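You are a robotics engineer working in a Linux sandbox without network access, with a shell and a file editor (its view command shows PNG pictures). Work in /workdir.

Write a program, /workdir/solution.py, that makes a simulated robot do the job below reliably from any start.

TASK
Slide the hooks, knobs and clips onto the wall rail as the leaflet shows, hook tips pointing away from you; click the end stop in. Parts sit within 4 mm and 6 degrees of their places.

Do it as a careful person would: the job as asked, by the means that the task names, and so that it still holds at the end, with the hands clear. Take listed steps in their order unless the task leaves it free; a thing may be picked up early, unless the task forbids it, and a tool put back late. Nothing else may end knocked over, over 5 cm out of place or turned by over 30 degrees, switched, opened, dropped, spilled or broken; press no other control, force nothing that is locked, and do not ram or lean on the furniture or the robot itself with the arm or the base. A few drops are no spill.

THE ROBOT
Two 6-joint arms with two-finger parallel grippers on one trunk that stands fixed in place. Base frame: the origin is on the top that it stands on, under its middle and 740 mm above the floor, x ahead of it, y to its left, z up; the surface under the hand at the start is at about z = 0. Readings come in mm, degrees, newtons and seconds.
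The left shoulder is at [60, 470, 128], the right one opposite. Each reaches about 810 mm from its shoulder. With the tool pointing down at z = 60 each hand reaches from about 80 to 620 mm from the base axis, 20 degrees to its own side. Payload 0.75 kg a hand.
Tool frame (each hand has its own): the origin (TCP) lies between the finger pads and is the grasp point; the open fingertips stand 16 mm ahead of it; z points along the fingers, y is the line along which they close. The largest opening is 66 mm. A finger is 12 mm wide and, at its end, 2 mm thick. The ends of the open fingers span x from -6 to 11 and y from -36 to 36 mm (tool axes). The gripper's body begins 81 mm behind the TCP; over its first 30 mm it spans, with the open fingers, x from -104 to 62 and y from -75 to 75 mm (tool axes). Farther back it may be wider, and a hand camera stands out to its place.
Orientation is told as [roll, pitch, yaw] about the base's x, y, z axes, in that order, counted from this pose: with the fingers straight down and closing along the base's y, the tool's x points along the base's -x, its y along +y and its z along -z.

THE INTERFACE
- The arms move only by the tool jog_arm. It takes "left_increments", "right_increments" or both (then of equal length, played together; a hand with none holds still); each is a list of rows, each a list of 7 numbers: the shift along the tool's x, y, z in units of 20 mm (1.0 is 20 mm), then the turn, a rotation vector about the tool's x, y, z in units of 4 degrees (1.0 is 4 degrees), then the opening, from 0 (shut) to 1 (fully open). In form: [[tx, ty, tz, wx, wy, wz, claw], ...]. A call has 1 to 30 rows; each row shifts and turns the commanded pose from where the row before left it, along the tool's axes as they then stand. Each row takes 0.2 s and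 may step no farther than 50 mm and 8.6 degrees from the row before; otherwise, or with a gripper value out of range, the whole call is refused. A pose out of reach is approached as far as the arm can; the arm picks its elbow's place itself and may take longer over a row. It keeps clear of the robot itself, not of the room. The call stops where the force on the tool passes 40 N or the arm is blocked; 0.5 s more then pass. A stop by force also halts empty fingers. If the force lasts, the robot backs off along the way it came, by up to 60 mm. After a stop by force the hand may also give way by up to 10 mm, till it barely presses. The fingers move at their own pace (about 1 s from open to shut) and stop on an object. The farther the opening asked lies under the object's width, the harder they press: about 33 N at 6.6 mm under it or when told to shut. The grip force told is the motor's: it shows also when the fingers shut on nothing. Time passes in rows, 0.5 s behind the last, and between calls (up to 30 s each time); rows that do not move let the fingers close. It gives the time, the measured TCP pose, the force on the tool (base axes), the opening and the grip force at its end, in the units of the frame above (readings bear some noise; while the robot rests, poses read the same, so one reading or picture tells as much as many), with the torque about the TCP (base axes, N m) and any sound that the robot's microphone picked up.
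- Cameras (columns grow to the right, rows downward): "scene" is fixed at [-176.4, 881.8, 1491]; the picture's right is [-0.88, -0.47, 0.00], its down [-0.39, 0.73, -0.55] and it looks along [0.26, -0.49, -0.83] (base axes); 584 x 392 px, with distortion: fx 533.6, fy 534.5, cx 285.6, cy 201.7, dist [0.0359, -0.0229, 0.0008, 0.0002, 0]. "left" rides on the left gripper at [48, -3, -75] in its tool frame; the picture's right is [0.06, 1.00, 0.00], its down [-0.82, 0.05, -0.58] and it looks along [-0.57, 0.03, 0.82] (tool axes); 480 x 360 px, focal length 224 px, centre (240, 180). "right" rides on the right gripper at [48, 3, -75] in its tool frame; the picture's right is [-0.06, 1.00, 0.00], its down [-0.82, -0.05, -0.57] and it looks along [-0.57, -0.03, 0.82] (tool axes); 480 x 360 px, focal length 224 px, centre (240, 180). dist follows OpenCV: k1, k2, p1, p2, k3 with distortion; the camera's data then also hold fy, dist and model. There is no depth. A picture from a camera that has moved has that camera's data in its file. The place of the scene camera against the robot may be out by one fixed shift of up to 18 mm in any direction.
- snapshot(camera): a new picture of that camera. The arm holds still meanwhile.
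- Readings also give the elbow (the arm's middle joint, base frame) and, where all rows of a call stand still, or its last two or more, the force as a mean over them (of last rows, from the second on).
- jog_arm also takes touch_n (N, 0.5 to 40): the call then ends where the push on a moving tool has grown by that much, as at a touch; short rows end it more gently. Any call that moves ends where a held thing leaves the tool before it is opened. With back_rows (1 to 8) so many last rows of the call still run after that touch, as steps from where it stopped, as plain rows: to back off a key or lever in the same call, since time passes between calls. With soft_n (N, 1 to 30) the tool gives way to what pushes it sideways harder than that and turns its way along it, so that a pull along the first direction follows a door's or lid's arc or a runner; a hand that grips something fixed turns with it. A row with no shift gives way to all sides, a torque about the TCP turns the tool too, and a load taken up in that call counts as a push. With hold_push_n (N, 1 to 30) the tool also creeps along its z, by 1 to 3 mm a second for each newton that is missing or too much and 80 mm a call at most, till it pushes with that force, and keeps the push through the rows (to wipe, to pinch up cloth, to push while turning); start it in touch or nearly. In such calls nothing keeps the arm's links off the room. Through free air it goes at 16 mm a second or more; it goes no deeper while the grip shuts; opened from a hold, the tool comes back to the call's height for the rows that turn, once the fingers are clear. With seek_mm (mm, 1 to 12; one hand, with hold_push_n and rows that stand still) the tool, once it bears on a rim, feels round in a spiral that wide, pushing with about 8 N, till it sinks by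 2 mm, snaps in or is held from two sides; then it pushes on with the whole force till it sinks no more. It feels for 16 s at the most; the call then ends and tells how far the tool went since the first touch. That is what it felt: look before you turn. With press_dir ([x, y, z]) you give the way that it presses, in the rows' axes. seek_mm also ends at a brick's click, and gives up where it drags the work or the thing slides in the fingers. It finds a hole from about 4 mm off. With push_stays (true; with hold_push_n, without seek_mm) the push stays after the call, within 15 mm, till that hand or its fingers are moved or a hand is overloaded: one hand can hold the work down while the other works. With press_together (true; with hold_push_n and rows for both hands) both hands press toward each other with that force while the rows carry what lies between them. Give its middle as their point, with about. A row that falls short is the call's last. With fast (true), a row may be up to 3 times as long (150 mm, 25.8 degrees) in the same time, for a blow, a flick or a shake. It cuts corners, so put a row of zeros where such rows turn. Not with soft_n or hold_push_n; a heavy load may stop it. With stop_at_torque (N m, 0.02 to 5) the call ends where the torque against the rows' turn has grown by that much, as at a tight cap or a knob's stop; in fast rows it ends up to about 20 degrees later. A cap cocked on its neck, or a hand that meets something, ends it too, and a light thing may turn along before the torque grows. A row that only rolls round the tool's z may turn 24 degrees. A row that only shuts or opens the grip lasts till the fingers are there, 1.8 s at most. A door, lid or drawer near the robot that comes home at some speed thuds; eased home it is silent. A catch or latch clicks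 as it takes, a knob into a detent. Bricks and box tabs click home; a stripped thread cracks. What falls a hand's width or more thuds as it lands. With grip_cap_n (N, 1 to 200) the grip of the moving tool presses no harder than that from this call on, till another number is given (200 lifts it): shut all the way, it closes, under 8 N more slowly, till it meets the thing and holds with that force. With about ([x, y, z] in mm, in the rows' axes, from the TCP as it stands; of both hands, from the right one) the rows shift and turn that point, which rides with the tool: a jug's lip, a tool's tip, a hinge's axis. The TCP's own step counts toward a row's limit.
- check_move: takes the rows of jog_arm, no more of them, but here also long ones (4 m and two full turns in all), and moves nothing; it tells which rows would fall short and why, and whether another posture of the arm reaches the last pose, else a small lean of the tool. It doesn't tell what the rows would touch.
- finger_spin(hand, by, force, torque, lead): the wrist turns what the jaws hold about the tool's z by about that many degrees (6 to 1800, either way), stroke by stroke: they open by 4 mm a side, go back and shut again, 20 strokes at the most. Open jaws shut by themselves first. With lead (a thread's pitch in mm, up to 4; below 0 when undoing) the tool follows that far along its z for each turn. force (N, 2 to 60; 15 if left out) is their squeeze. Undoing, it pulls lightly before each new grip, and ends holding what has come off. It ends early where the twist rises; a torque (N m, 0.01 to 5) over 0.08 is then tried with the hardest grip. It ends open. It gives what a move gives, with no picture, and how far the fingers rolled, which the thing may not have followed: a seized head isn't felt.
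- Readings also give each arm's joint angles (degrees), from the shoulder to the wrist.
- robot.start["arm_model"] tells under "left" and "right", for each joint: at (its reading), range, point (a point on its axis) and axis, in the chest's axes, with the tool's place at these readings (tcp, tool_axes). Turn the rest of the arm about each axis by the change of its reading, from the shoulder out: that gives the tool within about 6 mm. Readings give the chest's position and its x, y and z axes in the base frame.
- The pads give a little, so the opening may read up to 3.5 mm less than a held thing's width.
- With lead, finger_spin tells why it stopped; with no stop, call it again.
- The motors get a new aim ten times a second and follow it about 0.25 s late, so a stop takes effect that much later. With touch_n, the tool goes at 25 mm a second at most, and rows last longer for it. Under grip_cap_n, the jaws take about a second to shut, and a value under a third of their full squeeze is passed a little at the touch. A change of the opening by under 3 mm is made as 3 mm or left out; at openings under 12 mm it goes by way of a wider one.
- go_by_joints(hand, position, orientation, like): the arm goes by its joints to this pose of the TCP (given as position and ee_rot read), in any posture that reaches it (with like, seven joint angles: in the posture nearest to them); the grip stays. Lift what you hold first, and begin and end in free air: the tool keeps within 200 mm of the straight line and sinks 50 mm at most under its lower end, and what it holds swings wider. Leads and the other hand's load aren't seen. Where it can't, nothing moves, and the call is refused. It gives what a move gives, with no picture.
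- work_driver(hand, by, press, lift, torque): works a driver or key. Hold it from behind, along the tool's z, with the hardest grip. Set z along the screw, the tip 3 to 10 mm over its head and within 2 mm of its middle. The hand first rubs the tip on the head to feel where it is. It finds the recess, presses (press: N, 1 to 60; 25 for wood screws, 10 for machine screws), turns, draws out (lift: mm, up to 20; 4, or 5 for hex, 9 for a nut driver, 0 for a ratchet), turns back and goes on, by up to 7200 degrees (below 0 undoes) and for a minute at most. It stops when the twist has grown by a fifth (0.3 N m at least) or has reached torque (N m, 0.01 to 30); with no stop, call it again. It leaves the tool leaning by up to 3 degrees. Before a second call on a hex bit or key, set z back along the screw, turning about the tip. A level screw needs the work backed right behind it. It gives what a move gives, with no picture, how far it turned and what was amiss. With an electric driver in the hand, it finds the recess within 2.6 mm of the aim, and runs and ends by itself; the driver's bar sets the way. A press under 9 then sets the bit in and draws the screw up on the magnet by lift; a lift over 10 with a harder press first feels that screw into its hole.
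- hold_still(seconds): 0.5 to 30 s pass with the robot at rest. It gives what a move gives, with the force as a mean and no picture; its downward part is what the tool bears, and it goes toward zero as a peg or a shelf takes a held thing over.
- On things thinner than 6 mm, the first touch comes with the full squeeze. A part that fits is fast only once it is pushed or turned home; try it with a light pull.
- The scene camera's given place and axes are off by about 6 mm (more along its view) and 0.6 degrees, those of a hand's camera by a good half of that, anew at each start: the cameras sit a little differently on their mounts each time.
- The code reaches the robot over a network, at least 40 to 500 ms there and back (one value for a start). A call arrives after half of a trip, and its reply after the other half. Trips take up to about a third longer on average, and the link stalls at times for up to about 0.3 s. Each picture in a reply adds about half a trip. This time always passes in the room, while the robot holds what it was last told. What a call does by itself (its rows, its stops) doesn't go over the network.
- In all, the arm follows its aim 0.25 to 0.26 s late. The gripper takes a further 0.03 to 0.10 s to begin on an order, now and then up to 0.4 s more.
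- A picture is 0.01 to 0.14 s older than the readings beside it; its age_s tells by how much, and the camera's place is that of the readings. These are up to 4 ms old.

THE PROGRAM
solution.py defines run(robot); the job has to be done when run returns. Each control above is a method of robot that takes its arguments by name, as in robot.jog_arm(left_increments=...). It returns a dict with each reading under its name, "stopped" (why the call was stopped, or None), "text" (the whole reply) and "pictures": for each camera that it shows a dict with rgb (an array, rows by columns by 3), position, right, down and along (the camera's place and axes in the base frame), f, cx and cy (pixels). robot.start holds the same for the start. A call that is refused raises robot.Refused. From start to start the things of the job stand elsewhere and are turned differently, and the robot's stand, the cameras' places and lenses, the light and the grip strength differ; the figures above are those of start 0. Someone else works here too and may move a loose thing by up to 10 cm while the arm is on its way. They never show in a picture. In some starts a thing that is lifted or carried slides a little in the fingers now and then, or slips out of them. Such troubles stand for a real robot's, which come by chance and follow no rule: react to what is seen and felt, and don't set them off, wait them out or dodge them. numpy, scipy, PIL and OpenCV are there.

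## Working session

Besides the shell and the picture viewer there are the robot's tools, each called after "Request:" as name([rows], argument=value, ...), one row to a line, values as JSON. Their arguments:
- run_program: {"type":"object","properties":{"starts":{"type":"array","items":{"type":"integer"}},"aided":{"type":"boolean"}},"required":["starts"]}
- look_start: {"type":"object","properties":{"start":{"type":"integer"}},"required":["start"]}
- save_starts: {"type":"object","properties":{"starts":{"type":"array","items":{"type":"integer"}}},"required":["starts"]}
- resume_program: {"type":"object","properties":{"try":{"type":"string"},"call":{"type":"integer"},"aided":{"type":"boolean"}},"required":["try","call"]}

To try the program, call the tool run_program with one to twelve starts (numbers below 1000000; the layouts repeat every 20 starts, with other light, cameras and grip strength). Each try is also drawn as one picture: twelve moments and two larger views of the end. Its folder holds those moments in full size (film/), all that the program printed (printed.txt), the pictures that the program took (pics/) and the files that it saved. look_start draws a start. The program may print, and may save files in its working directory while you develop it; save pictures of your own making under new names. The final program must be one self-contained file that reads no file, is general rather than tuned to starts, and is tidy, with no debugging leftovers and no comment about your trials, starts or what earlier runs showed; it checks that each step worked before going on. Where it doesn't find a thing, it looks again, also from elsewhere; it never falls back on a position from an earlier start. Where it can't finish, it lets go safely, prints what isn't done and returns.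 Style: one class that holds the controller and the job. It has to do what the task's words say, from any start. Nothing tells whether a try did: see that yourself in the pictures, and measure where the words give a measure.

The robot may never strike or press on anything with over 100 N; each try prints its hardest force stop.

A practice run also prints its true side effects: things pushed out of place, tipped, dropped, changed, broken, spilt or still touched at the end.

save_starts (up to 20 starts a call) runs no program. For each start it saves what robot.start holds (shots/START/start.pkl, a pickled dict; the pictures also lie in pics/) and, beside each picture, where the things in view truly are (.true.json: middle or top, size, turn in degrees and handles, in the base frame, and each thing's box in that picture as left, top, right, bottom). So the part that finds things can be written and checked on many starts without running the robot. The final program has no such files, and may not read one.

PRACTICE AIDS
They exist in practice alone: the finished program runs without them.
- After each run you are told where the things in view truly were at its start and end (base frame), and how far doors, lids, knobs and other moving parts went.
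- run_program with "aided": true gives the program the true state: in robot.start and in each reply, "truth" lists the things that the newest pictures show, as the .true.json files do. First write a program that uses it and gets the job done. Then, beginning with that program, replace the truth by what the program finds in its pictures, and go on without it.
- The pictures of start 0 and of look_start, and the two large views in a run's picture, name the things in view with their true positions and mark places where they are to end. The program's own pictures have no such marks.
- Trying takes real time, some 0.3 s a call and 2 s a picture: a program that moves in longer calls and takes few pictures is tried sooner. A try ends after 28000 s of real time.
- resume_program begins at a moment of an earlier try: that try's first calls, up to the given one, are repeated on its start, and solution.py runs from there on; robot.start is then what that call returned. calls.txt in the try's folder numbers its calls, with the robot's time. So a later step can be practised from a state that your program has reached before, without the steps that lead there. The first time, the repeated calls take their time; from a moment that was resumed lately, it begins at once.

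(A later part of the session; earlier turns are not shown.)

```bash
cd /workdir; sed -n 420,800p dev/job.py
```

```text
        return pieces

    def calibration_twists(self, view, thing):
        """How the thing moves before the camera with each number of the calibration."""
        arm, mount = view.arm, self.camera_mount(view.arm)
        result = np.zeros((6, len(self.state)))
        result[:, arm.mount] = -twists(np.eye(4))
        if not thing.holder:
            jig_to_camera = inv(self.hand(arm) @ mount)
            base_to_camera = twists(jig_to_camera @ inv(self.jig_in_base())) @ inv(twists(np.eye(4)))
            result[:, :6] = twists(jig_to_camera)
            result[:, arm.offsets] = -base_to_camera @ forward(arm, arm.joints + self.state[arm.offsets])[1]
            result[:, arm.wobble] = -twists(inv(mount))
        return result

    def fit(self, view, things, calibrate=True, rounds=6):
        """Moves the things, and the calibration if asked, till their outlines lie on the picture's edges."""
        count = len(self.state)
        spread = block_diag(self.spread if calibrate else 1e-9 * np.eye(count), *[thing.spread for thing in things])
        prior, moved, first_spans = inv(spread), np.zeros(len(spread)), {}
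        own = [slice(count + 6 * k, count + 6 * k + 6) for k in range(len(things))]
        for step in range(rounds):
            information, pull = prior.copy(), -prior @ moved
            for k, thing in enumerate(things):
                motion = np.zeros((6, len(spread)))
                motion[:, :count] = self.calibration_twists(view, thing)
                motion[:, own[k]] = twists(self.to_camera(view, thing))
                hits = thing.tried = 0
                for points, normals, inside, outside in self.visible_outline(view, thing):
                    slopes = view.focal * np.c_[normals, -(normals * points[:, :2]).sum(1) / points[:, 2]] / points[:, 2:]
                    slopes = np.c_[slopes, np.cross(points, slopes)] @ motion
                    if (k, inside) not in first_spans:
                        doubt = np.sqrt(np.mean(((slopes @ spread) * slopes).sum(1)))
                        first_spans[k, inside] = np.clip(3 * doubt, 5, 36)
                    span = 2 * (first_spans[k, inside] / 2) ** max(1 - step / (rounds - 2), 0)
                    offsets, found = find_edges(view, inside, outside, project(view, points), normals, span)
                    scale = max(1, span / 3)
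                    weights = .3 * found / (scale ** 2 + 2 * offsets ** 2)
                    information += slopes.T @ (slopes * weights[:, None])
                    pull += slopes.T @ (weights * offsets)
                    hits += (found & (abs(offsets) < 1.3)).sum()
                    thing.tried += len(points)
                thing.match = hits / max(thing.tried, 1)
            change = np.linalg.solve(information, pull)
            moved += change
            self.state = self.state + change[:count]
            for thing, columns in zip(things, own):
                thing.pose = thing.pose @ from_step(change[columns])
        spread = inv(information)
        if calibrate:
            self.spread = spread[:count, :count]
        for thing, columns in zip(things, own):
            thing.spread = spread[columns, columns]

    def look(self, arm):
        """Takes a picture, follows the known things in it, forgets those that are gone and finds new ones."""
        view = self.take_picture(arm)
        nearby = [part for part in self.parts if part.holder in (None, arm)
                  and norm(self.to_camera(view, part)[:3, 3]) < 400]
        self.draw_cover(view, nearby)
        for part in self.parts:
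            part.shown = part.match = 0
        for part in nearby:
            self.visible_outline(view, part)
        nearby = [part for part in nearby if part.shown > .3 or part.holder]
        for part in nearby:
            drift = (.3, 2, .3, .5, .3, .3) if part.threaded else (.3, 2, 2, 3, .5, .5) if part.holder \
                else (1, 1, .05, .05, .05, 1)
            part.spread = part.spread + np.diag(np.square(drift))
        self.rail.spread = self.rail.spread + np.diag(np.square((.7, .1, 0, 0, 0, .2))) * (1 if arm.strained else .05)
        self.fit(view, [self.jig, self.rail] + nearby + ([] if arm.held else [view.fingers]))
        if self.rail.tried > 60 and max(self.rail.match, self.jig.match) < .3 and not any(
                part.threaded and not part.holder and part.match > .6 for part in nearby):
            self.jig_found = False
            raise RuntimeError("the rail isn't where it was")
        for part in nearby:
            if not part.holder and not part.threaded:
                self.reconsider(view, part)
        self.discover(view)
        for part in self.parts:
            self.pin(part)
        return view

    def reconsider(self, view, part):
        """Tries other turns for a loose part that fits badly, and forgets it if it is gone."""
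        if part.match < .8 and part.shown > .8:
            other = self.best_pose(view, part.kind, part.pose[:3, 3], part.depth)
            if other.match > max(part.match + .1, .7):
                part.pose, part.spread, part.match = other.pose, other.spread, other.match
        if part.match < .5 and part.shown > .45:
            colour = view.masks[part.outlines[0][1]][view.cover == np.float32(part.depth)]
            if part.depth < 200 or colour.sum() <= .1 * colour.size:     # from afar, glare spoils an outline
                self.forget(part)

    def pin(self, part):
        """A part that has the track in its slot can only move along the rail."""
        if part.kind != "stop" and not part.holder and self.on_landing(part):
            part.threaded |= self.on_rail(part)[1] + LENGTH[part.kind] / 2 > TRACK_START + 5
        if part.threaded:
            place = self.rail_place(self.on_rail(part)[1])
            part.pose = inv(self.hand(part.holder)) @ place if part.holder else place

    def forget(self, part):
        self.parts = [other for other in self.parts if other is not part]

    def knows(self, part):
        return any(other is part for other in self.parts)

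    def ground_point(self, view, pixel, height):
        camera = self.hand(view.arm) @ self.camera_mount(view.arm)
        ray = camera[:3, :3] @ np.r_[(pixel - view.centre) / view.focal, 1]
        return camera[:3, 3] + ray * (height - camera[2, 3]) / min(ray[2], -1e-3)

    def discover(self, view):
        """Fits a part to each patch of a part's colour on the board that no known thing explains."""
        eye = (self.hand(view.arm) @ self.camera_mount(view.arm))[:3, 3]
        self.draw_cover(view, [part for part in self.parts if part.holder in (None, view.arm)])
        for kind in LENGTH:
            patches = (view.masks[OUTLINES[kind][0][1]] * np.isinf(view.cover)).astype(np.uint8)
            patches = cv2.morphologyEx(patches, cv2.MORPH_OPEN, np.ones((3, 3), np.uint8))
            _, _, stats, middles = cv2.connectedComponentsWithStats(patches)
            for area, middle in zip(stats[1:, cv2.CC_STAT_AREA], middles[1:]):
                spot = self.ground_point(view, middle, 18)
                distance = norm(spot - eye)
                if distance > 380 or not 350 < area * (distance / view.focal) ** 2 < 9000 \
                        or (spot[:2] < BOARD_LOW - 10).any() or (spot[:2] > BOARD_HIGH + 10).any():
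                    continue
                part = self.best_pose(view, kind, spot, distance)
                if part.match > .7 and part.shown > .6 \
                        and all(norm((self.place_of(other) - part.pose)[:2, 3]) > 25 for other in self.parts):
                    self.parts.append(part)

    def best_pose(self, view, kind, spot, distance):
        trials = []
        for turn in (0, 35, -35, 70, -70) + ((105, -105, 140, -140, 180) if kind == "hook" else ()):
            part = new_thing(kind, pose((*spot[:2], 0), (0, 0, turn)), (8, 8, .3, .3, .3, 20))
            if abs(spot[0]) < 25 and 0 < spot[1] < TRACK_END:
                part.pose[2, 3] = PLATE_TOP
            part.depth = distance
            self.fit(view, [part], calibrate=False, rounds=8)
            trials.append(part)
            if part.match > .85:
                break
        part = max(trials, key=lambda trial: trial.match - abs(heading(trial.pose)) / 2000)
        part.spread = part.spread + np.diag(np.square((2, 2, 0, 0, 0, 3)))
        return part

    def rail_guesses(self, view):
        """Poses of the jig in the base frame at which a plan of the rail's open end suits the picture."""
        cell, (rows, columns) = 2.5, np.mgrid[:320, :320]
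        to_camera = inv(forward(view.arm, view.arm.joints + self.state[view.arm.offsets])[0] @ self.camera_mount(view.arm))
        ground = np.c_[cell * columns.ravel(), cell * rows.ravel() - 450, np.full(rows.size, BOARD_THICKNESS + 6)]
        points = transform(to_camera, ground)
        pixels = project(view, np.c_[points[:, :2], np.maximum(points[:, 2], 1)]).reshape(320, 320, 2).astype(np.float32)
        white, wood = [cv2.remap(view.masks[name], pixels, None, cv2.INTER_LINEAR) for name in ("white", "wood")]
        guesses = []
        for turn in range(-45, 46, 5):
            x, y, _ = transform(pose(turn=(0, 0, -turn)), np.dstack(
                [*np.mgrid[-60:61, -60:61][::-1] * cell, np.zeros((121, 121))])).transpose(2, 0, 1)
            strip = (abs(x) < 17) & (y > 0) & (y < 140)
            around = (abs(x) < 45) & (y > -45) & (y < 140) & ~strip
            score = cv2.filter2D(white, -1, strip / strip.sum() - around / around.sum()) \
                + cv2.filter2D(wood, -1, around / around.sum() - strip / strip.sum())
            _, best, _, (column, row) = cv2.minMaxLoc(score)
            guesses.append((best, pose((cell * column, cell * row - 450, BOARD_THICKNESS), (0, 0, turn))))
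        return [guess for score, guess in sorted(guesses, key=lambda pair: -pair[0])[:3] if score > 1]

    def register(self, arm, find_jig):
        """An arm's first sight of the jig, tried from several guesses. Tells whether one of them fits."""
        view = self.take_picture(arm)
        before = (self.first_jig, self.state, self.spread)
        if find_jig:
            guesses = [(jig, 0, 0) for jig in self.rail_guesses(view)]
        else:
            guesses = [(self.first_jig, forearm, wrist) for wrist in (0, -6, 6) for forearm in (0, -3, 3)]
        for self.first_jig, forearm, wrist in guesses:
            self.state = self.state.copy()
            self.state[arm.offsets] += (0, 0, 0, forearm, 0, wrist)
            marks = [new_thing("rail", self.rail.pose, (.5, .5, .01, .01, .01, .1))] \
                + [copy(part) for part in self.parts if part.threaded]
            self.draw_cover(view, marks[1:])
            self.fit(view, [self.jig, view.fingers] + marks, rounds=12)
            tried, hits = np.sum([(mark.tried, mark.tried * mark.match) for mark in marks], 0)
            if tried > 90 and hits > .7 * tried and self.jig.match > .3 and view.fingers.match > .6:
                return True
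            self.first_jig, self.state, self.spread = before
        return False

    # ---- Moving ---------------------------------------------------------------------------------

    def send(self, arm, rows):
        for first in range(0, len(rows), 30):
            self.reading = self.robot.jog_arm(**{arm.name + "_increments": rows[first:first + 30]})
            self.heard_click |= bool(re.search("heard:.*(snap|click)", self.reading["text"]))
            arm.joints = inverse(arm, self.read_pose(arm.name), arm.joints)[0]
            if self.reading["stopped"] or "out of reach" in self.reading["text"]:
                arm.command, arm.aim, arm.way = self.read_pose(arm.name), arm.joints, np.zeros(6)
                raise RuntimeError(f"the {arm.name} arm was stopped: {self.reading['stopped'] or 'out of reach'}")

    def follow(self, arm, path, touching=False):
        """Leads the joints through these postures, aiming ahead of each joint by what friction holds back."""
        rows, previous, old_way = [], arm.joints, arm.way
        arm.lag = arm.usual_lag + (arm.lag - arm.usual_lag) * np.exp(-(norm(path[-1] - previous) / 30) ** 2)
        for joints in path:
            arm.way = np.where(abs(joints - previous) > .02, np.sign(joints - previous), arm.way)
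            previous, arm.aim = joints, joints + arm.lag + arm.friction * arm.way
            target = forward(arm, arm.aim)[0]
            whole = to_step(inv(arm.command) @ target)
            for remaining in range(int(max(norm(whole[:3]) / 45, norm(whole[3:]) / 8)) + 1, 0, -1):
                step = to_step(inv(arm.command) @ target) / remaining
                arm.command = arm.command @ from_step(step)
                rows.append([*(step / (20, 20, 20, 4, 4, 4)).tolist(), arm.opening / FULL_OPENING])
        self.send(arm, rows + 3 * [[0.] * 6 + [arm.opening / FULL_OPENING]])
        if touching or self.push(arm) > CONTACT_FORCE:
            arm.strained = 2
            return
        shortfall = np.clip((path[-1] - arm.joints) * arm.way, -1, 1)
        arm.friction = np.clip(arm.friction + .05 * shortfall * (arm.way * old_way < 0), FRICTION / 2, FRICTION * 2)
        arm.lag = np.clip(arm.aim - arm.joints - arm.friction * arm.way, -3, 3)
        arm.usual_lag = arm.usual_lag + .1 * (arm.lag - arm.usual_lag)

    def push(self, arm):
        """How hard the tool bears down."""
        return self.reading[arm.name + "_force"][2]

    def move(self, arm, goal, pace=35, touching=False):
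        """Takes the tool to the goal in a straight line, at this many mm a row."""
        end = self.posture(arm, goal)
        if end is None:
            raise RuntimeError(f"a place is out of the {arm.name} arm's reach")
        first, last = forward(arm, arm.joints)[0], forward(arm, end)[0]
        count = int(max(norm((last - first)[:3, 3]) / pace, abs(end - arm.joints).max() / 7)) + 1
        path = []
        for share in np.arange(1, count + 1) / count:
            joints = arm.joints + share * (end - arm.joints)
            frame = forward(arm, joints)[0]
            frame[:3, 3] = (first + share * (last - first))[:3, 3]
            path.append(inverse(arm, frame, joints)[0])
        self.follow(arm, path, touching)

    def tip_error(self, arm, goal):
        return transform(goal, FINGERTIP) - transform(self.hand(arm), FINGERTIP)

    def nudge(self, arm, goal, touching=False):
        """A small correction. The wrist moves in jerks, so the big joints make up for it where they can."""
        end = self.posture(arm, goal)
        if end is None:
            raise RuntimeError(f"a place is out of the {arm.name} arm's reach")
        change = end - arm.joints
        frame, columns = forward(arm, arm.joints)
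        slopes = columns[:3] + np.cross(columns[3:].T, transform(frame, FINGERTIP)).T
        wanted = slopes @ change
        change[3:] *= abs(change[3:]) > .7
        change[:3] = np.linalg.solve(slopes[:, :3], wanted - slopes[:, 3:] @ change[3:])
        least = np.where(change * arm.way < 0, (.5, 1.5, .8, 0, 0, 0), .25)
        change *= abs(change) * norm(slopes, axis=0) >= np.r_[least[:3], 0, 0, 0]
        self.follow(arm, [arm.joints + change], touching)

    def settle(self, arm, goal, within):
        """Corrects the hand till the fingertips are within these distances (x, y, z) of the goal."""
        for _ in range(8):
            error, turn = self.tip_error(arm, goal), norm(to_step(inv(goal) @ self.hand(arm))[3:])
            if ((abs(error) < within).all() and turn < 1.5) or (error[2] < 0 and self.push(arm) > CONTACT_FORCE):
                break
            self.nudge(arm, goal)

    def relax(self, arm):
        """Aims at where the arm is, so that it presses on nothing."""
        arm.way = np.zeros(6)
        self.follow(arm, [arm.joints], touching=True)

    def set_opening(self, arm, opening):
        arm.opening = opening
        self.send(arm, [[0.] * 6 + [opening / FULL_OPENING]])

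    def tip_height(self, arm):
        return transform(self.hand(arm), FINGERTIP)[2]

    def rise(self, arm):
        """Lifts the hand above everything on the board, drawing it in where its reach ends."""
        lift = CLEAR_HEIGHT - self.tip_height(arm)
        if lift > 8:
            inward = (transform(inv(self.jig_in_base()), arm.points[1]) - self.hand(arm)[:3, 3])[:2]
            goals = [pose((*(pull * inward / norm(inward)), lift)) @ self.hand(arm) for pull in (0, 10, 25, 50)]
            self.move(arm, min(goals, key=lambda goal: self.posture(arm, goal) is None), pace=15)

    def make_room(self, arm, goal):
        other = self.left if arm is self.right else self.right
        if norm((self.hand(other) - goal)[:2, 3]) < 330:
            self.park(other)

    def travel(self, arm, goal):
        """Moves above everything on the board."""
        self.make_room(arm, goal)
        self.rise(arm)
        self.move(arm, goal)

    def park(self, arm):
        self.rise(arm)
        side = 1 if arm is self.left else -1
        self.move(arm, inv(self.jig_in_base()) @ hand_over((340, side * 370, 220)))

    # ---- Handling -------------------------------------------------------------------------------

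    def on_landing(self, part):
        """Whether the part stands on the rail's plate, lined up with the track."""
        x, y, z, _, _, turn = self.on_rail(part)
        return abs(x) < 4 and 0 < y < TRACK_END and abs(z - PLATE_TOP) < 2.5 and abs((turn + 90) % 180 - 90) < 10

    def clearance(self, part, grip):
        """How near the open fingers come to anything else on their way down to this grip."""
        opening = opening_for(part.kind, grip)
        finger = np.vstack([finger_section(opening, up, 7) for up in range(0, 68, 4)])
        points, gaps = transform(part.pose @ grip, np.vstack(both_fingers(finger))), []
        for other in [self.jig, self.rail] * (not self.on_landing(part)) + self.parts:
            if other is not part:
                local = transform(inv(other.pose), points)
                for solid in other.outlines[0][0]:
                    beyond = np.maximum((solid.min(0) - local) * (1, 1, 0), local - solid.max(0))
                    gaps.append(norm(np.maximum(beyond, 0), axis=1).min())
        return min(gaps, default=np.inf)

    def choose_grip(self, arm, part, place, turns=(0, 180), margin=0):
        """A tool pose in the part's axes that clears the neighbours and is reached both there and at the place."""
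        height = GRIP_HEIGHT + 2 * part.threaded
        for turn, shift, tilt in product(turns, (0, -6, 6), (0,) * (part.kind == "stop") + TILTS[arm.name]):
            grip = pose(turn=(0, 0, turn)) @ hand_over((0, shift + tilt / 4, height), tilt)
            if self.clearance(part, grip) >= margin and all(
                    self.posture(arm, pose((0, 0, lift)) @ where @ grip) is not None
                    for where in (part.pose, place) for lift in (CLEAR_HEIGHT, 0)):
                return grip
        return None

    def pick(self, arm, part, grip):
        """Comes down on the part, looking on the way, and grips it across its base."""
        arm.opening, planned = opening_for(part.kind, grip), part.pose
        self.travel(arm, pose((0, 0, CLEAR_HEIGHT)) @ part.pose @ grip)
        for height, within in ((CLEAR_HEIGHT, None), (55, (3, 3, 6)), (20, (2, 2, 4)), (5, (1.2, 2, 2))):
            if within:
                goal = pose((0, 0, height)) @ part.pose @ grip
                self.move(arm, goal, pace=12)
                self.settle(arm, goal, within)
                if self.tip_error(arm, goal)[2] < -9:
                    raise RuntimeError(f"the fingers meet something over the {part.kind}")
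            self.look(arm)
            if not self.knows(part) or part.match < .4 or norm(to_step(inv(planned) @ part.pose)) > 8:
                raise RuntimeError(f"the {part.kind} isn't where it was")
        self.settle(arm, part.pose @ grip, (2, 3, 1.5))
        error = self.tip_error(arm, part.pose @ grip)
        if (abs(error) > (4, 6, 3.5)).any():
            raise RuntimeError(f"the fingers don't get down beside the {part.kind}")
        arm.grip = pose(-(error @ part.pose[:3, :3]) * (0, 1, 1)) @ grip
        part.pose, part.holder, arm.held = inv(self.hand(arm)) @ part.pose, arm, part
        self.set_opening(arm, 0)
        self.check_hold(arm)

    def check_hold(self, arm):
        """Makes sure by feel and by sight that the part sits well in the fingers, and updates how it sits."""
        part = arm.held
        if abs(self.reading[arm.name + "_opening"] + 1 - gripped_size(part.kind, arm.grip)) > 3:
            raise RuntimeError(f"the {part.kind} isn't gripped across its base")
        self.look(arm)
        if not part.threaded and part.match < (.6 if arm.aloft else .35) and not self.find_in_hand(arm):
            raise RuntimeError(f"the {part.kind} isn't seen in the fingers")
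        if arm.aloft and transform(inv(part.pose), FINGERTIP)[2] > HIGHEST_GRIP + 4 * (part.kind == "stop"):
            raise RuntimeError(f"the {part.kind} has slid in the fingers")

    def find_in_hand(self, arm):
        """Searches for the held part all the way down the fingers. Tells whether it is seen."""
        view, part = self.take_picture(arm), arm.held
        self.draw_cover(view, [part])
        trials = [new_thing(part.kind, part.pose @ pose((0, 0, -slip)), (1.5, 4, 4, 10, 2, 2), arm)
                  for slip in (0, 6, 13, 20)]
        for trial in [part] + trials:
            trial.depth = part.depth
            self.fit(view, [trial], calibrate=False, rounds=8)
        best = max(trials, key=lambda trial: trial.match)
        if best.match > max(part.match + .12, .45):
            part.pose, part.spread, part.match = best.pose, best.spread, best.match
        return part.match > .45
```

```bash
cd /workdir; sed -n 800,1153p dev/job.py
```

```text
    def release(self, arm):
        part = arm.held
        self.relax(arm)
        place = self.place_of(part)
        on_plate = abs(place[0, 3]) < 20 and 0 < place[1, 3] < TRACK_END and place[2, 3] > PLATE_TOP / 2
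        part.pose = level(place, PLATE_TOP * on_plate)
        part.holder, part.spread = None, np.diag(np.square((2, 2, .3, .3, .3, 2)))
        arm.held, arm.aloft = None, False
        self.set_opening(arm, opening_for(part.kind, arm.grip))

    def holding(self, arm, place):
        """The tool pose that puts the held part at this place."""
        return place @ inv(arm.held.pose)

    def low_route(self, part, goal):
        """The corners of the shortest way on which a low hand clears everything; None if there is none."""
        hand = np.array([42, LENGTH[part.kind] / 2 + 12])
        middles, halves = [(0, 220)], [(50, 135 + LENGTH[part.kind] / 2)]
        for other in self.parts:
            if other is not part:
                middles.append(other.pose[:2, 3])
                halves.append(hand + abs(other.pose[:2, :2]) @ (WIDTH[other.kind] / 2 + 3, LENGTH[other.kind] / 2))
        middles, halves = np.array(middles), np.array(halves)
        corners = np.vstack([middles + (halves + 2) * (x, y) for x in (-1, 1) for y in (-1, 1)])
        corners = corners[((corners > BOARD_LOW + 20) & (corners < BOARD_HIGH - 20)).all(1)]
        nodes = np.vstack([self.place_of(part)[:2, 3], goal[:2, 3], corners])
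        lines = nodes[:, None, None] + np.linspace(0, 1, 60)[:, None] * (nodes[None] - nodes[:, None])[:, :, None]
        blocked = (abs(lines[..., None, :] - middles) < halves).all(-1).any((2, 3))
        _, before = dijkstra(np.where(blocked, 0, norm(nodes[None] - nodes[:, None], axis=2) + 20), indices=1,
                             return_predecessors=True)
        route, node = [], before[0]
        while node > 1:
            route.append(nodes[node])
            node = before[node]
        return route if node == 1 else None

    def stops_to(self, arm, place):
        """The held part's poses on the way to above this place: low where the way is free, else over the top."""
        start = self.place_of(arm.held)
        route = self.low_route(arm.held, place)
        stops = [start] + [pose((*corner, 0), (0, 0, heading(place))) for corner in route or []]
        stops = [level(stop, CARRY_HEIGHT) for stop in stops]
        if route is None or any(self.posture(arm, self.holding(arm, stop)) is None for stop in stops):
            stops = [level(start, CLEAR_HEIGHT - 8), level(place, CLEAR_HEIGHT - 8)]
        return stops + [level(place, CARRY_HEIGHT)]

    def carry(self, arm, place):
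        """Lifts the held part and brings it over this place."""
        self.make_room(arm, place)
        arm.aloft = True
        for stop in self.stops_to(arm, place):
            goal = self.holding(arm, stop)
            self.move(arm, goal, pace=18)
            self.settle(arm, goal, (4, 4, 4))
            self.check_hold(arm)

    def touch_down(self, arm, place):
        arm.aloft, arm.grip = False, inv(arm.held.pose)
        self.nudge(arm, pose((0, 0, -3)) @ place @ arm.grip, touching=True)

    def set_down(self, arm, place):
        for height in (9, 3):
            self.settle(arm, self.holding(arm, pose((0, 0, height)) @ place), (4, 4, 2))
        self.touch_down(arm, place)
        self.release(arm)
        self.rise(arm)

    def free_spots(self, part, near=(0, 0)):
        """Places on the board that lie well away from the rail and the other parts, the nearest first."""
        spots = [pose((x, y, 0)) for x in (-115, -100, -85, 85, 100) for y in range(-150, 500, 15)]
        return sorted((spot for spot in spots if all((abs(other.pose - spot)[:2, 3] > (82, 62)).any()
                                                     for other in self.parts if other is not part)),
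                      key=lambda spot: norm(spot[:2, 3] - near))

    def free_spot(self, arm):
        """The nearest free place for the held part that the arm reaches well."""
        spots = self.free_spots(arm.held, self.place_of(arm.held)[:2, 3])
        return next((spot for spot in spots
                     if self.posture(arm, self.holding(arm, level(spot, CLEAR_HEIGHT))) is not None), spots[0])

    def relay_spot(self, part):
        """A free place that both arms reach well."""
        return min(self.free_spots(part), key=lambda spot: abs(spot[0, 3] + 90) + max(
            norm((self.jig_in_base() @ spot)[:3, 3] - arm.points[1]) - lead
            for arm, lead in ((self.left, 0), (self.right, 30))))

    def rail_place(self, y, height=0):
        return self.rail.pose @ pose((0, y, PLATE_TOP + height))

    def land(self, arm, y, within):
        """Lines the held part up over the rail's landing by sight and sets it down there."""
        arm.aloft = True
        for _ in range(3):
            self.move(arm, self.holding(arm, self.rail_place(y, 12)), pace=6)
            self.check_hold(arm)
            self.settle(arm, self.holding(arm, self.rail_place(y, 12)), (2, 2, 3))
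            for _ in range(2):
                self.settle(arm, self.holding(arm, self.rail_place(y, 3)), within)
                self.check_hold(arm)
                if (abs(self.tip_error(arm, self.holding(arm, self.rail_place(y, 3)))) < np.multiply(within, 1.3)).all():
                    self.touch_down(arm, self.rail_place(y))
                    return
        raise RuntimeError(f"the {arm.held.kind} can't be lined up with the rail")

    def push_along(self, arm, y, pace):
        """Slides the held part along the rail, bearing down a little so that the loose rail stays put."""
        self.move(arm, self.rail_place(y, -3) @ arm.grip, pace, touching=True)
        self.check_hold(arm)
        return self.on_rail(arm.held)[1]

    def thread(self, arm):
        """Sets the held part on the landing and slides it onto the track."""
        part = arm.held
        touch = TRACK_START - LENGTH[part.kind] / 2
        start = max(touch - 8, TRACK_START / 2 - .5)
        if not self.on_landing(part):
            self.carry(arm, self.rail_place(start))
        for _ in range(4):
            if not arm.aloft:
                self.push_along(arm, start - 2, 4)
            self.land(arm, start, (.8, (touch - start) / 2.2, 1.5))
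            if self.push_along(arm, touch + 8, 3) > touch + 2 and self.push_along(arm, touch + 24, 4) > touch + 14:
                part.threaded = True
                return
        raise RuntimeError(f"the {part.kind} doesn't go onto the track")

    def slide(self, arm, home):
        """Slides the held part toward its home, as far as the arm reaches and clears the blocks, and lets go."""
        y = self.on_rail(arm.held)[1]
        end = home if self.tip_height(arm) > BLOCK_TOP + 1.5 else min(home, BLOCK_START - 14)
        while end > y and self.posture(arm, self.rail_place(end + 4, CLEAR_HEIGHT) @ arm.grip) is None:
            end -= 5
        aim = y
        while aim - 6 < y < end - 14:
            aim = min(y + 35, end - 8)
            y = self.push_along(arm, aim, 8)
        if end == home and y > home - 17 and self.push_along(arm, home + 1.5, 3) < home - 2.5:
            self.push_along(arm, home + 3.5, 3)
        self.release(arm)
        self.rise(arm)
        self.look(arm)

    def seat_stop(self, arm):
        """Sets the held stop down short of its hole and slides it on. Tells whether its peg has dropped in."""
        self.land(arm, HOLE_Y - 4.5, (.8, 1.5, 1.5))
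        for beyond in (0, 2.5, 5):
            self.push_along(arm, HOLE_Y + beyond, 2)
            _, y, z = self.on_rail(arm.held)[:3]
            if z < PLATE_TOP - 1.6 and abs(y - HOLE_Y) < 2:
                return True
        return False

    def press_stop(self, arm):
        """Presses the held stop down harder and harder. Tells whether it has clicked."""
        for depth in range(9, 46, 3):
            self.move(arm, self.rail_place(HOLE_Y, -depth) @ arm.grip, pace=3, touching=True)
            if self.heard_click or self.push(arm) > PRESS_LIMIT:
                break
        return self.heard_click

    # ---- The job --------------------------------------------------------------------------------

    def find_jig(self):
        """Registers the right arm on the rail's open end, then the left arm on the rest of the rail."""
        self.first_jig, self.state[:6] = self.jig_in_base(), 0
        self.spread[:6], self.spread[:, :6] = 0, 0
        self.spread[:6, :6] = np.diag(JIG_DOUBT ** 2)
        self.rail.pose = np.eye(4)
        for arm in (self.left, self.right):
            self.park(arm)
        for x, y, z in ((370, -90, 160), (370, -190, 190), (340, -30, 190), (290, -140, 230), (440, -140, 190)):
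            self.move(self.right, inv(self.jig_in_base()) @ hand_over((x, y, z), 5))
            if self.register(self.right, True):
                break
        else:
            raise RuntimeError("the rail isn't found")
        self.survey(self.right)
        for x, y, z in ((0, 240, 130), (-30, 290, 160), (20, 200, 170), (-60, 200, 120)):
            self.travel(self.left, hand_over((x, y, z)))
            if self.register(self.left, False):
                break
        else:
            raise RuntimeError("the left hand doesn't see the rail")
        self.survey(self.left)
        self.jig_found = True

    def survey(self, arm, shift=(0, 0), height=115):
        """Looks over the arm's end of the board from a few places."""
        spots = {"right": ((0, 40), (60, -60), (60, -170), (-60, -170), (-60, -60)),
                 "left": ((-60, 220), (60, 220), (60, 380), (-60, 380))}[arm.name]
        for spot in spots:
            self.look_from(arm, (*np.add(spot, shift), height))

    def look_from(self, arm, position):
        for tilt in TILTS[arm.name]:
            if self.posture(arm, hand_over(position, tilt)) is not None:
                arm.opening = FULL_OPENING
                self.travel(arm, hand_over(position, tilt))
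                self.look(arm)
                return

    def loose(self, kind):
        return [part for part in self.parts if part.kind == kind and not any(part is done for done in self.mounted)]

    def find_parts(self, kind):
        """Looks over the board, from ever new places, if a part has gone missing or none of this kind is known."""
        for shift, height in (((0, 0), 115), ((25, 50), 150), ((-25, -40), 180)):
            for arm in (self.right, self.left):
                if len(self.parts) < self.expected_count or not self.loose(kind):
                    self.survey(arm, shift, height)
        self.expected_count = len(self.parts)

    def in_the_way(self, part):
        x, y = part.pose[:2, 3]
        return not part.threaded and abs(x) < 70 and -40 < y < TRACK_END + 45

    def plans(self, part, wanted, margin):
        """Ways to move a part on, with their costs: to the landing if it is wanted there, else to a free place."""
        landing = self.rail_place(HOLE_Y)
        ways = [(0, self.right, (0, 180), landing)] * wanted + [
            (300, self.left, (0, 180), self.relay_spot(part)),
            (2000, self.right, (0, 90, -90), self.free_spots(part, (-90, -30))[0]),
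            (2000, self.left, (90, -90), self.relay_spot(part))]
        for cost, arm, turns, place in ways:
            grip = self.choose_grip(arm, part, place, turns, margin)
            if grip is not None:
                cost += norm((part.pose - landing)[:2, 3]) + 1000 * (self.low_route(part, place) is None)
                return [SimpleNamespace(cost=cost, arm=arm, part=part, grip=grip, place=place, last=place is landing)]
        return []

    def fetch(self, kind):
        """Gets a part of this kind into the right hand, or does a step toward that. Tells whether it holds one."""
        self.find_parts(kind)
        for parts, margin in product((list(filter(self.in_the_way, self.parts)), self.loose(kind)), (5, 2, .5)):
            plans = [plan for part in parts for plan in self.plans(part, part.kind == kind, margin)]
            if plans:
                break
        else:
            raise RuntimeError(f"no {kind} is found that can be taken")
        plan = min(plans, key=lambda plan: plan.cost)
        self.pick(plan.arm, plan.part, plan.grip)
        if not plan.last:
            self.carry(plan.arm, plan.place)
            self.set_down(plan.arm, plan.place)
            self.look(plan.arm)
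        return plan.last

    def home(self, index):
        """Where along the rail the leaflet's part of this number belongs."""
        return TRACK_END - sum(LENGTH[kind] for kind in ORDER[:index]) - LENGTH[ORDER[index]] / 2

    def advance(self, kind):
        """One step toward having the next part at its place on the rail. Tells whether it is there."""
        home = self.home(len(self.mounted))
        threaded = [part for part in self.loose(kind) if part.threaded]
        if not threaded:
            if self.fetch(kind):
                self.thread(self.right)
                self.slide(self.right, home)
            return False
        part = threaded[0]
        if self.on_rail(part)[1] > home - 2.5 - part.regrips:
            self.mounted.append(part)
            return True
        for arm, place in ((self.left, self.rail_place(home + 8)), (self.right, part.pose @ pose((0, 20, 0)))):
            grip = self.choose_grip(arm, part, place)
            if grip is not None:
                self.pick(arm, part, grip)
                part.regrips += 1
                self.slide(arm, home)
                return False
        raise RuntimeError(f"the {kind} on the rail is out of reach")

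    def click_stop(self):
        """One step toward having the end stop clicked in. Tells whether it is."""
        arm = self.right
        if not self.heard_click and self.fetch("stop"):
            self.carry(arm, self.rail_place(HOLE_Y - 12))
            if not any(self.seat_stop(arm) and self.press_stop(arm) for _ in range(4)):
                raise RuntimeError("the end stop doesn't click in")
            self.release(arm)
            self.rise(arm)
            self.look(arm)
        return self.heard_click

    def inspect(self):
        """Looks along the finished rail and names what isn't at its place."""
        for arm, y in ((self.left, 190), (self.right, 60), (self.right, 0)):
            self.look_from(arm, (0, y, 100))
        places = [(part, self.home(index)) for index, part in enumerate(self.mounted)]
        places += [(stop, HOLE_Y) for stop in self.loose("stop")[:1]]
        faults = [f"the {part.kind} at {y:.0f} mm" for part, y in places
                  if norm(self.on_rail(part)[:2] - (0, y)) > 4 or abs(self.on_rail(part)[5]) > 6]
        if faults:
            raise RuntimeError("not at its place: " + ", ".join(faults))

    def let_go(self, arm):
        """Puts down what the hand holds, lifts it clear and looks at what lies there."""
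        part = arm.held
        if arm.aloft and self.reading[arm.name + "_opening"] > 5 and self.find_in_hand(arm) \
                and self.place_of(part)[2, 3] > 2:
            place = self.free_spot(arm)
            for stop in self.stops_to(arm, place):
                self.move(arm, self.holding(arm, stop), pace=18)
            self.set_down(arm, place)
        elif part:
            self.release(arm)
        if part or self.tip_height(arm) < CLEAR_HEIGHT - 8:
            self.rise(arm)
            self.look(arm)

    def recover(self):
        for arm in (self.left, self.right):
            for _ in range(3):
                try:
                    self.let_go(arm)
                    break
                except (RuntimeError, self.robot.Refused) as trouble:
                    print("While letting go:", trouble)

    def persist(self, step, *arguments):
        """Repeats a step till it tells that it is done, and clears up after each trouble."""
        for _ in range(14):
            try:
                if not self.jig_found:
                    self.find_jig()
                if step(*arguments):
                    return
            except (RuntimeError, self.robot.Refused) as trouble:
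                print("Trying again:", trouble)
                self.recover()
        raise RuntimeError("it went wrong too often")

    def run(self):
        try:
            for kind in ORDER:
                self.persist(self.advance, kind)
            self.persist(self.click_stop)
            self.inspect()
            print("Done: all parts are on the rail and the end stop has clicked in.")
        except (RuntimeError, self.robot.Refused) as trouble:
            rest = ORDER[len(self.mounted):] + ("end stop",) * (not self.heard_click)
            print(f"Not done, as {trouble}. Still to fit: {', '.join(rest) or 'nothing'}.")
            self.recover()
        for arm in (self.left, self.right):
            try:
                self.park(arm)
            except (RuntimeError, self.robot.Refused) as trouble:
                print("Not parked:", trouble)


def run(robot):
    RailJob(robot).run()
```

```bash
cd /workdir; cat dev/dbg.py; cat dev/ed.py; cat dev/stats.py; cat dev/part.sh; cat dev/sum.sh; ls dev; ls runs | tail -30
```

```text
# ---------------- development wrapper ----------------
import os, pickle, time
np.set_printoptions(precision=1, suppress=True, linewidth=220)
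import builtins
def _log(*a):
    with open('log.txt', 'a') as f: builtins.print(*a, file=f)
def print(*a):
    _log(*a); builtins.print(*a)
class Dbg(RailJob):
    n = 0; calls = 0; depth = 0; V = True
    def log(s, *a): _log(f"[{s.calls:4d} {s.reading['clock']:6.1f}]" + '  ' * s.depth, *a)
    def send(s, arm, rows, **k):
        s.calls += (len(rows) + 29) // 30
        try: super().send(arm, rows, **k)
        finally:
            ex = [l for l in s.reading['text'].split('\n') if not l.startswith(('clock', 'left_', 'right_', 'chest')) and 'joints allow' not in l]
            if ex: s.log('TEXT', ex)
            s.note_truth(s.reading)
    last_truth = None
    def note_truth(s, r):
        t = r.get('truth')
        if not t: return
        if isinstance(t, dict): t = t.get('things', [])
        if s.last_truth is None: s.last_truth = []
        for x in t:
            if 'shirt' in x['name']: continue
            key = (x['name'], *[round(c) for c in x.get('centre', x.get('top', []))], round(x.get('yaw', 0)), round(x.get('tilt', 0)))
            if not any(k[0] == key[0] and np.abs(np.subtract(k[1:], key[1:])).max() < 1.5 for k in s.last_truth):
                s.last_truth.append(key); s.log('   TRUE', key)
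    def follow(s, arm, path, touching=False):
        j0, w0 = arm.joints, arm.way
        try: super().follow(arm, path, touching)
        finally:
            with open('joints.log', 'a') as f: f.write(repr([arm.name, int(touching), int(bool(arm.held)), len(path)] + [np.round(x, 3).tolist() for x in (j0, path[-1], arm.aim, arm.joints, arm.way, s.reading[arm.name + '_force'], s.reading[arm.name + '_ft_torque'])]) + '\n')
    def take_picture(s, arm):
        s.calls += 1 + (arm.camera is None); s.n += 1
        snap = s.robot.snapshot
        def wrapped(**k):
            r = snap(**k); s.note_truth(r); return r
        real = s.robot
        s.robot = SimpleNamespace(snapshot=wrapped, hold_still=real.hold_still)
        try: return super().take_picture(arm)
        finally: s.robot = real
    def move(s, arm, goal, *a, **k):
        super().move(arm, goal, *a, **k)
        if s.V: s.log('move', arm.name, transform(goal, FINGERTIP), 'err', -s.tip_error(arm, goal), to_step(inv(goal) @ s.hand(arm))[3:], 'F', s.reading[arm.name + '_force'], 'lag', arm.lag)
    def nudge(s, arm, goal, *a, **k):
        super().nudge(arm, goal, *a, **k)
        if s.V: s.log(' nudge', transform(goal, FINGERTIP), 'err', -s.tip_error(arm, goal), to_step(inv(goal) @ s.hand(arm))[3:], 'F', s.reading[arm.name + '_force'])
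    def save(s, view):
        im = cv2.resize(view.rgb[:, :, ::-1].astype(np.uint8), None, fx=2, fy=2, interpolation=cv2.INTER_CUBIC)
        for t in [s.jig, s.rail, view.fingers] + [p for p in s.parts if p.holder in (None, view.arm)]:
            sh = t.shown
            for pts, nn, i, o in s.visible_outline(view, t):
                for p in project(view, pts): cv2.circle(im, tuple(int(v) for v in np.round(p * 2 + .5)), 1, (0, 255, 0) if t.match > .5 else (255, 0, 255), -1)
            t.shown = sh
        cv2.imwrite(f'v{s.n:03d}.jpg', im[::-1, ::-1], [1, 85])
    def look(s, arm):
        before = list(s.parts); h0 = s.hand(arm); t0 = time.process_time()
        try: v = super().look(arm)
        except RuntimeError: s.log('LOOK FAILED', s.n, s.rail.match, s.rail.tried); raise
        dt = time.process_time() - t0; s.save(v)
        s.log(f'LOOK {s.n} {arm.name} {dt:.2f}s shift', to_step(inv(h0) @ s.hand(arm)), f'jig {s.jig.match:.2f} rail {s.rail.match:.2f}/{s.rail.tried}', to_step(s.rail.pose)[[0, 1, 5]], 'J', s.state[[0, 1, 5]], f'fing {v.fingers.match:.2f}',
              *[f'| {p.kind} {p.match:.2f}/{p.shown:.2f} {to_step(s.place_of(p))[[0,1,5]]}' for p in s.parts if p.match and not p.holder and s.V and norm((p.pose - s.hand(arm))[:2, 3]) < 60])
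        if arm.held: s.log(f'     held {arm.held.kind} {arm.held.match:.2f} rail-rel', s.on_rail(arm.held), 'tips in part', transform(inv(arm.held.pose), FINGERTIP), 'op', s.reading[arm.name + '_opening'])
        for p in before:
            if not s.knows(p): s.log('     LOST', p.kind, to_step(p.pose), f'{p.match:.2f}/{p.shown:.2f}')
        for p in s.parts:
            if not any(p is b for b in before): s.log('     NEW', p.kind, to_step(p.pose), f'{p.match:.2f}/{p.shown:.2f}')
        return v
    def find_in_hand(s, arm):
        r = super().find_in_hand(arm); s.log(f'   FIND_IN_HAND {r} {arm.held.match:.2f}', s.on_rail(arm.held), transform(inv(arm.held.pose), FINGERTIP)); return r
    def pick(s, arm, part, grip):
        s.log('PICK', arm.name, part.kind, to_step(part.pose)[[0, 1, 5]], 'tips', transform(grip, FINGERTIP), 'z axis', (grip[:3, 2] * 100).round(), 'y axis', grip[:3, 1].round(), f'clearance {s.clearance(part, grip):.1f}'); s.depth += 1
        try: super().pick(arm, part, grip)
        finally: s.depth -= 1
    def register(s, arm, f):
        r = super().register(arm, f); s.log('register', arm.name, r, f'jig {s.jig.match:.2f}', to_step(s.jig_in_base()), s.state[arm.offsets], s.state[arm.mount]); return r
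def _wrap(name):
    def f(s, *a, **k):
        s.log(name.upper(), *[getattr(x, 'name', getattr(x, 'kind', x if isinstance(x, (str, int, float)) else '')) for x in a]); s.depth += 1
        try: return getattr(super(Dbg, s), name)(*a, **k)
        finally: s.depth -= 1
    setattr(Dbg, name, f)
for _n in 'advance carry set_down thread land slide release survey park let_go click_stop seat_stop find_jig press_stop inspect'.split():
    if hasattr(RailJob, _n): _wrap(_n)
def run(robot):
    Dbg(robot).run()
class Ed:
    def __init__(s,f='/workdir/dev/job.py'): s.f=f; s.s=open(f).read()
    def rep(s,a,b):
        assert s.s.count(a)==1,(s.s.count(a),a)
        s.s=s.s.replace(a,b)
    def cut(s,a,b,new):
        assert s.s.count(a)==1,(s.s.count(a),a)
        i=s.s.index(a); j=s.s.index(b,i+1); s.s=s.s[:i]+new+s.s[j:]
    def save(s): open(s.f,'w').write(s.s)
import re,sys,numpy as np,glob
for d in sys.argv[1:]:
    L=open(d+'/log.txt').read().split('\n')
    rail=[];board=[];tilts=[];F=[];cnt={}
    for l in L:
        m=re.search(r"TRUE \('([\w ]+)', (.*)\)",l)
        if m:
            v=[int(x) for x in m[2].split(',')]
            if m[1]=='wall rail': rail.append(v)
            elif 'board' in m[1]: board.append(v)
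            elif 'leaflet' not in m[1] and v[4]>6: tilts.append((m[1].split()[-1],v[4],l[1:5].strip()))
        m=re.search(r"F \[([^\]]*)\]",l)
        if m: F.append([float(x) for x in m[1].split(',')]+[int(l[1:5])])
        m=re.match(r"\[[^\]]*\]\s+([A-Z_]{4,})",l)
        if m: cnt[m[1]]=cnt.get(m[1],0)+1
    F=np.array(F); lat=np.hypot(F[:,0],F[:,1])
    rail=np.array(rail);board=np.array(board)
    if len(rail): print(d[5:],'rail zmax',rail[:,2].max(),'tilt',rail[:,4].max(),'board moved',np.abs(board-board[0]).max(0)[[0,1,3]],end=' ')
    print('Flat',lat.max().round(1),'@',int(F[lat.argmax(),3]),'Fz',np.sort(F[:,2])[::-1][:4],{k:cnt.get(k,0) for k in ('PICK','THREAD','LAND','SLIDE','SEAT_STOP','FIND_IN_HAND','LOST','SURVEY')},tilts[:5])
#!/bin/bash
awk -v a=$2 -v b=$3 '/^\[/{n=substr($0,2,4)+0} n>=a && n<=b' runs/$1/log.txt | grep -v "${X:-LOOK}" | cut -c1-${W:-150}
#!/bin/bash
# summary of troubles and of the true board / rail motion in a run
for d in "$@"; do echo "=== $d"; grep -n "Trying\|While\|Not done\|Done\|NO GRIP\|LOOK FAILED\|LOST\|TEXT\|TRUE ('hook rail jig\|Traceback\|Error" $( [ -f $d/log.txt ] && echo $d/log.txt || echo $d/printed.txt) | cut -c1-170 | uniq -f3 | head -${N:-40}; done
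__pycache__
an1.py
an2.py
an3.py
an4.py
an5.py
an6.py
b1.pk
bundle1.py
colstat.py
dbg.py
ed.py
ekf1.py
ex.py
finger.pk
fitfinger.py
fitparts.py
geo.py
job.py
job_v1.py
job_v2.py
job_v3.py
kin.py
masks.py
mk.sh
part.sh
shapes.py
show.py
slips.py
stats.py
sum.sh
t1.py
t2.py
vis.py
zoom.py
016_start1
016_start2
016_start25
016_start4
016_start5
016_start7
017_start0
017_start3
017_start4
017_start5
017_start6
017_start7
018_start3
018_start4
018_start5
018_start7
018_start8
018_start9
019_start10
019_start11
019_start12
019_start13
019_start14
019_start15
019_start16
019_start17
019_start18
019_start19
019_start20
019_start21
```

```bash
cd /workdir; python dev/stats.py runs/019_* runs/018_* | cut -c1-260; for d in runs/019_* runs/018_*; do echo $d $(grep -n "SEAT_STOP" $d/log.txt | sed 's/.*\[ *\([0-9]*\) .*/\1/' | tr '\n' ' ') "|" $(grep "CLICK_STOP" $d/log.txt | sed 's/.*\[ *\([0-9]*\) .*/\1/' | tr '\n' ' '); done
```

```text
019_start10 rail zmax 31 tilt 0 board moved [0 0 0] Flat 16.1 @ 590 Fz [23.1 17.2 16.  14.5] {'PICK': 19, 'THREAD': 8, 'LAND': 11, 'SLIDE': 13, 'SEAT_STOP': 3, 'FIND_IN_HAND': 0, 'LOST': 1, 'SURVEY': 3} []
019_start11 rail zmax 31 tilt 0 board moved [0 0 0] Flat 12.0 @ 550 Fz [15.1 14.8 14.2 13.3] {'PICK': 19, 'THREAD': 8, 'LAND': 9, 'SLIDE': 14, 'SEAT_STOP': 1, 'FIND_IN_HAND': 0, 'LOST': 1, 'SURVEY': 8} []
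019_start12 rail zmax 31 tilt 0 board moved [0 0 0] Flat 12.6 @ 491 Fz [16.9 15.9 14.5 14.1] {'PICK': 20, 'THREAD': 8, 'LAND': 9, 'SLIDE': 14, 'SEAT_STOP': 1, 'FIND_IN_HAND': 0, 'LOST': 1, 'SURVEY': 2} []
019_start13 rail zmax 31 tilt 0 board moved [0 0 0] Flat 13.3 @ 628 Fz [20.  14.2 13.8 12. ] {'PICK': 21, 'THREAD': 8, 'LAND': 11, 'SLIDE': 16, 'SEAT_STOP': 3, 'FIND_IN_HAND': 0, 'LOST': 0, 'SURVEY': 2} []
019_start14 rail zmax 31 tilt 0 board moved [0 0 0] Flat 15.6 @ 520 Fz [22.3 17.7 13.8 12.7] {'PICK': 19, 'THREAD': 8, 'LAND': 9, 'SLIDE': 14, 'SEAT_STOP': 1, 'FIND_IN_HAND': 0, 'LOST': 0, 'SURVEY': 2} []
019_start15 rail zmax 31 tilt 0 board moved [0 0 0] Flat 16.3 @ 650 Fz [17.3 16.2 14.9 12.9] {'PICK': 21, 'THREAD': 8, 'LAND': 12, 'SLIDE': 15, 'SEAT_STOP': 4, 'FIND_IN_HAND': 0, 'LOST': 1, 'SURVEY': 3} []
019_start16 rail zmax 31 tilt 0 board moved [0 0 0] Flat 17.1 @ 292 Fz [19.4 17.3 14.7 14.6] {'PICK': 20, 'THREAD': 8, 'LAND': 10, 'SLIDE': 15, 'SEAT_STOP': 1, 'FIND_IN_HAND': 0, 'LOST': 0, 'SURVEY': 2} []
019_start17 rail zmax 31 tilt 0 board moved [0 0 0] Flat 14.3 @ 519 Fz [18.1 16.6 13.1 13.1] {'PICK': 20, 'THREAD': 8, 'LAND': 9, 'SLIDE': 15, 'SEAT_STOP': 1, 'FIND_IN_HAND': 0, 'LOST': 0, 'SURVEY': 2} []
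019_start18 rail zmax 31 tilt 0 board moved [0 0 0] Flat 12.1 @ 621 Fz [19.2 17.9 15.3 14.7] {'PICK': 20, 'THREAD': 8, 'LAND': 10, 'SLIDE': 14, 'SEAT_STOP': 2, 'FIND_IN_HAND': 1, 'LOST': 0, 'SURVEY': 2} []
019_start19 rail zmax 31 tilt 0 board moved [0 0 0] Flat 11.1 @ 494 Fz [17.4 14.4 11.5 11. ] {'PICK': 19, 'THREAD': 8, 'LAND': 9, 'SLIDE': 14, 'SEAT_STOP': 1, 'FIND_IN_HAND': 0, 'LOST': 0, 'SURVEY': 2} []
019_start20 rail zmax 31 tilt 0 board moved [0 0 0] Flat 15.1 @ 299 Fz [20.8 18.  15.9 15.1] {'PICK': 19, 'THREAD': 8, 'LAND': 10, 'SLIDE': 14, 'SEAT_STOP': 1, 'FIND_IN_HAND': 0, 'LOST': 0, 'SURVEY': 2} []
019_start21 rail zmax 31 tilt 0 board moved [0 0 0] Flat 14.8 @ 579 Fz [19.5 17.4 15.3 13.1] {'PICK': 19, 'THREAD': 8, 'LAND': 10, 'SLIDE': 14, 'SEAT_STOP': 2, 'FIND_IN_HAND': 0, 'LOST': 0, 'SURVEY': 2} []
018_start3 rail zmax 31 tilt 0 board moved [0 0 0] Flat 10.5 @ 522 Fz [20.4 16.9 13.1 12.7] {'PICK': 18, 'THREAD': 8, 'LAND': 9, 'SLIDE': 13, 'SEAT_STOP': 1, 'FIND_IN_HAND': 1, 'LOST': 0, 'SURVEY': 2} []
018_start4 rail zmax 31 tilt 0 board moved [0 2 0] Flat 15.4 @ 380 Fz [20.3 17.5 14.  12.7] {'PICK': 19, 'THREAD': 8, 'LAND': 10, 'SLIDE': 14, 'SEAT_STOP': 1, 'FIND_IN_HAND': 0, 'LOST': 0, 'SURVEY': 2} []
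018_start5 rail zmax 31 tilt 0 board moved [0 0 0] Flat 17.9 @ 294 Fz [16.8 13.8 13.6 13.6] {'PICK': 20, 'THREAD': 8, 'LAND': 10, 'SLIDE': 15, 'SEAT_STOP': 1, 'FIND_IN_HAND': 0, 'LOST': 0, 'SURVEY': 2} []
018_start7 rail zmax 31 tilt 0 board moved [0 0 0] Flat 12.5 @ 467 Fz [18.3 17.2 15.6 14.2] {'PICK': 19, 'THREAD': 8, 'LAND': 9, 'SLIDE': 13, 'SEAT_STOP': 1, 'FIND_IN_HAND': 0, 'LOST': 1, 'SURVEY': 2} []
018_start8 rail zmax 31 tilt 0 board moved [0 0 0] Flat 13.7 @ 489 Fz [18.3 15.3 13.4 12.8] {'PICK': 20, 'THREAD': 8, 'LAND': 9, 'SLIDE': 14, 'SEAT_STOP': 1, 'FIND_IN_HAND': 0, 'LOST': 1, 'SURVEY': 4} []
018_start9 rail zmax 31 tilt 0 board moved [0 0 0] Flat 16.0 @ 608 Fz [17.3 13.7 13.6 13.2] {'PICK': 19, 'THREAD': 8, 'LAND': 11, 'SLIDE': 14, 'SEAT_STOP': 3, 'FIND_IN_HAND': 0, 'LOST': 0, 'SURVEY': 2} []
runs/019_start10 579 591 602 | 564
runs/019_start11 663 | 646
runs/019_start12 571 | 555
runs/019_start13 617 629 640 | 601
runs/019_start14 605 | 589
runs/019_start15 609 624 636 651 | 594
runs/019_start16 611 | 594
runs/019_start17 602 | 586
runs/019_start18 611 622 | 595
runs/019_start19 575 | 558
runs/019_start20 603 | 588
runs/019_start21 564 580 | 549
runs/018_start3 542 | 527
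runs/018_start4 584 | 568
runs/018_start5 611 | 596
runs/018_start7 582 | 567
runs/018_start8 602 | 586
runs/018_start9 582 595 609 | 566
```

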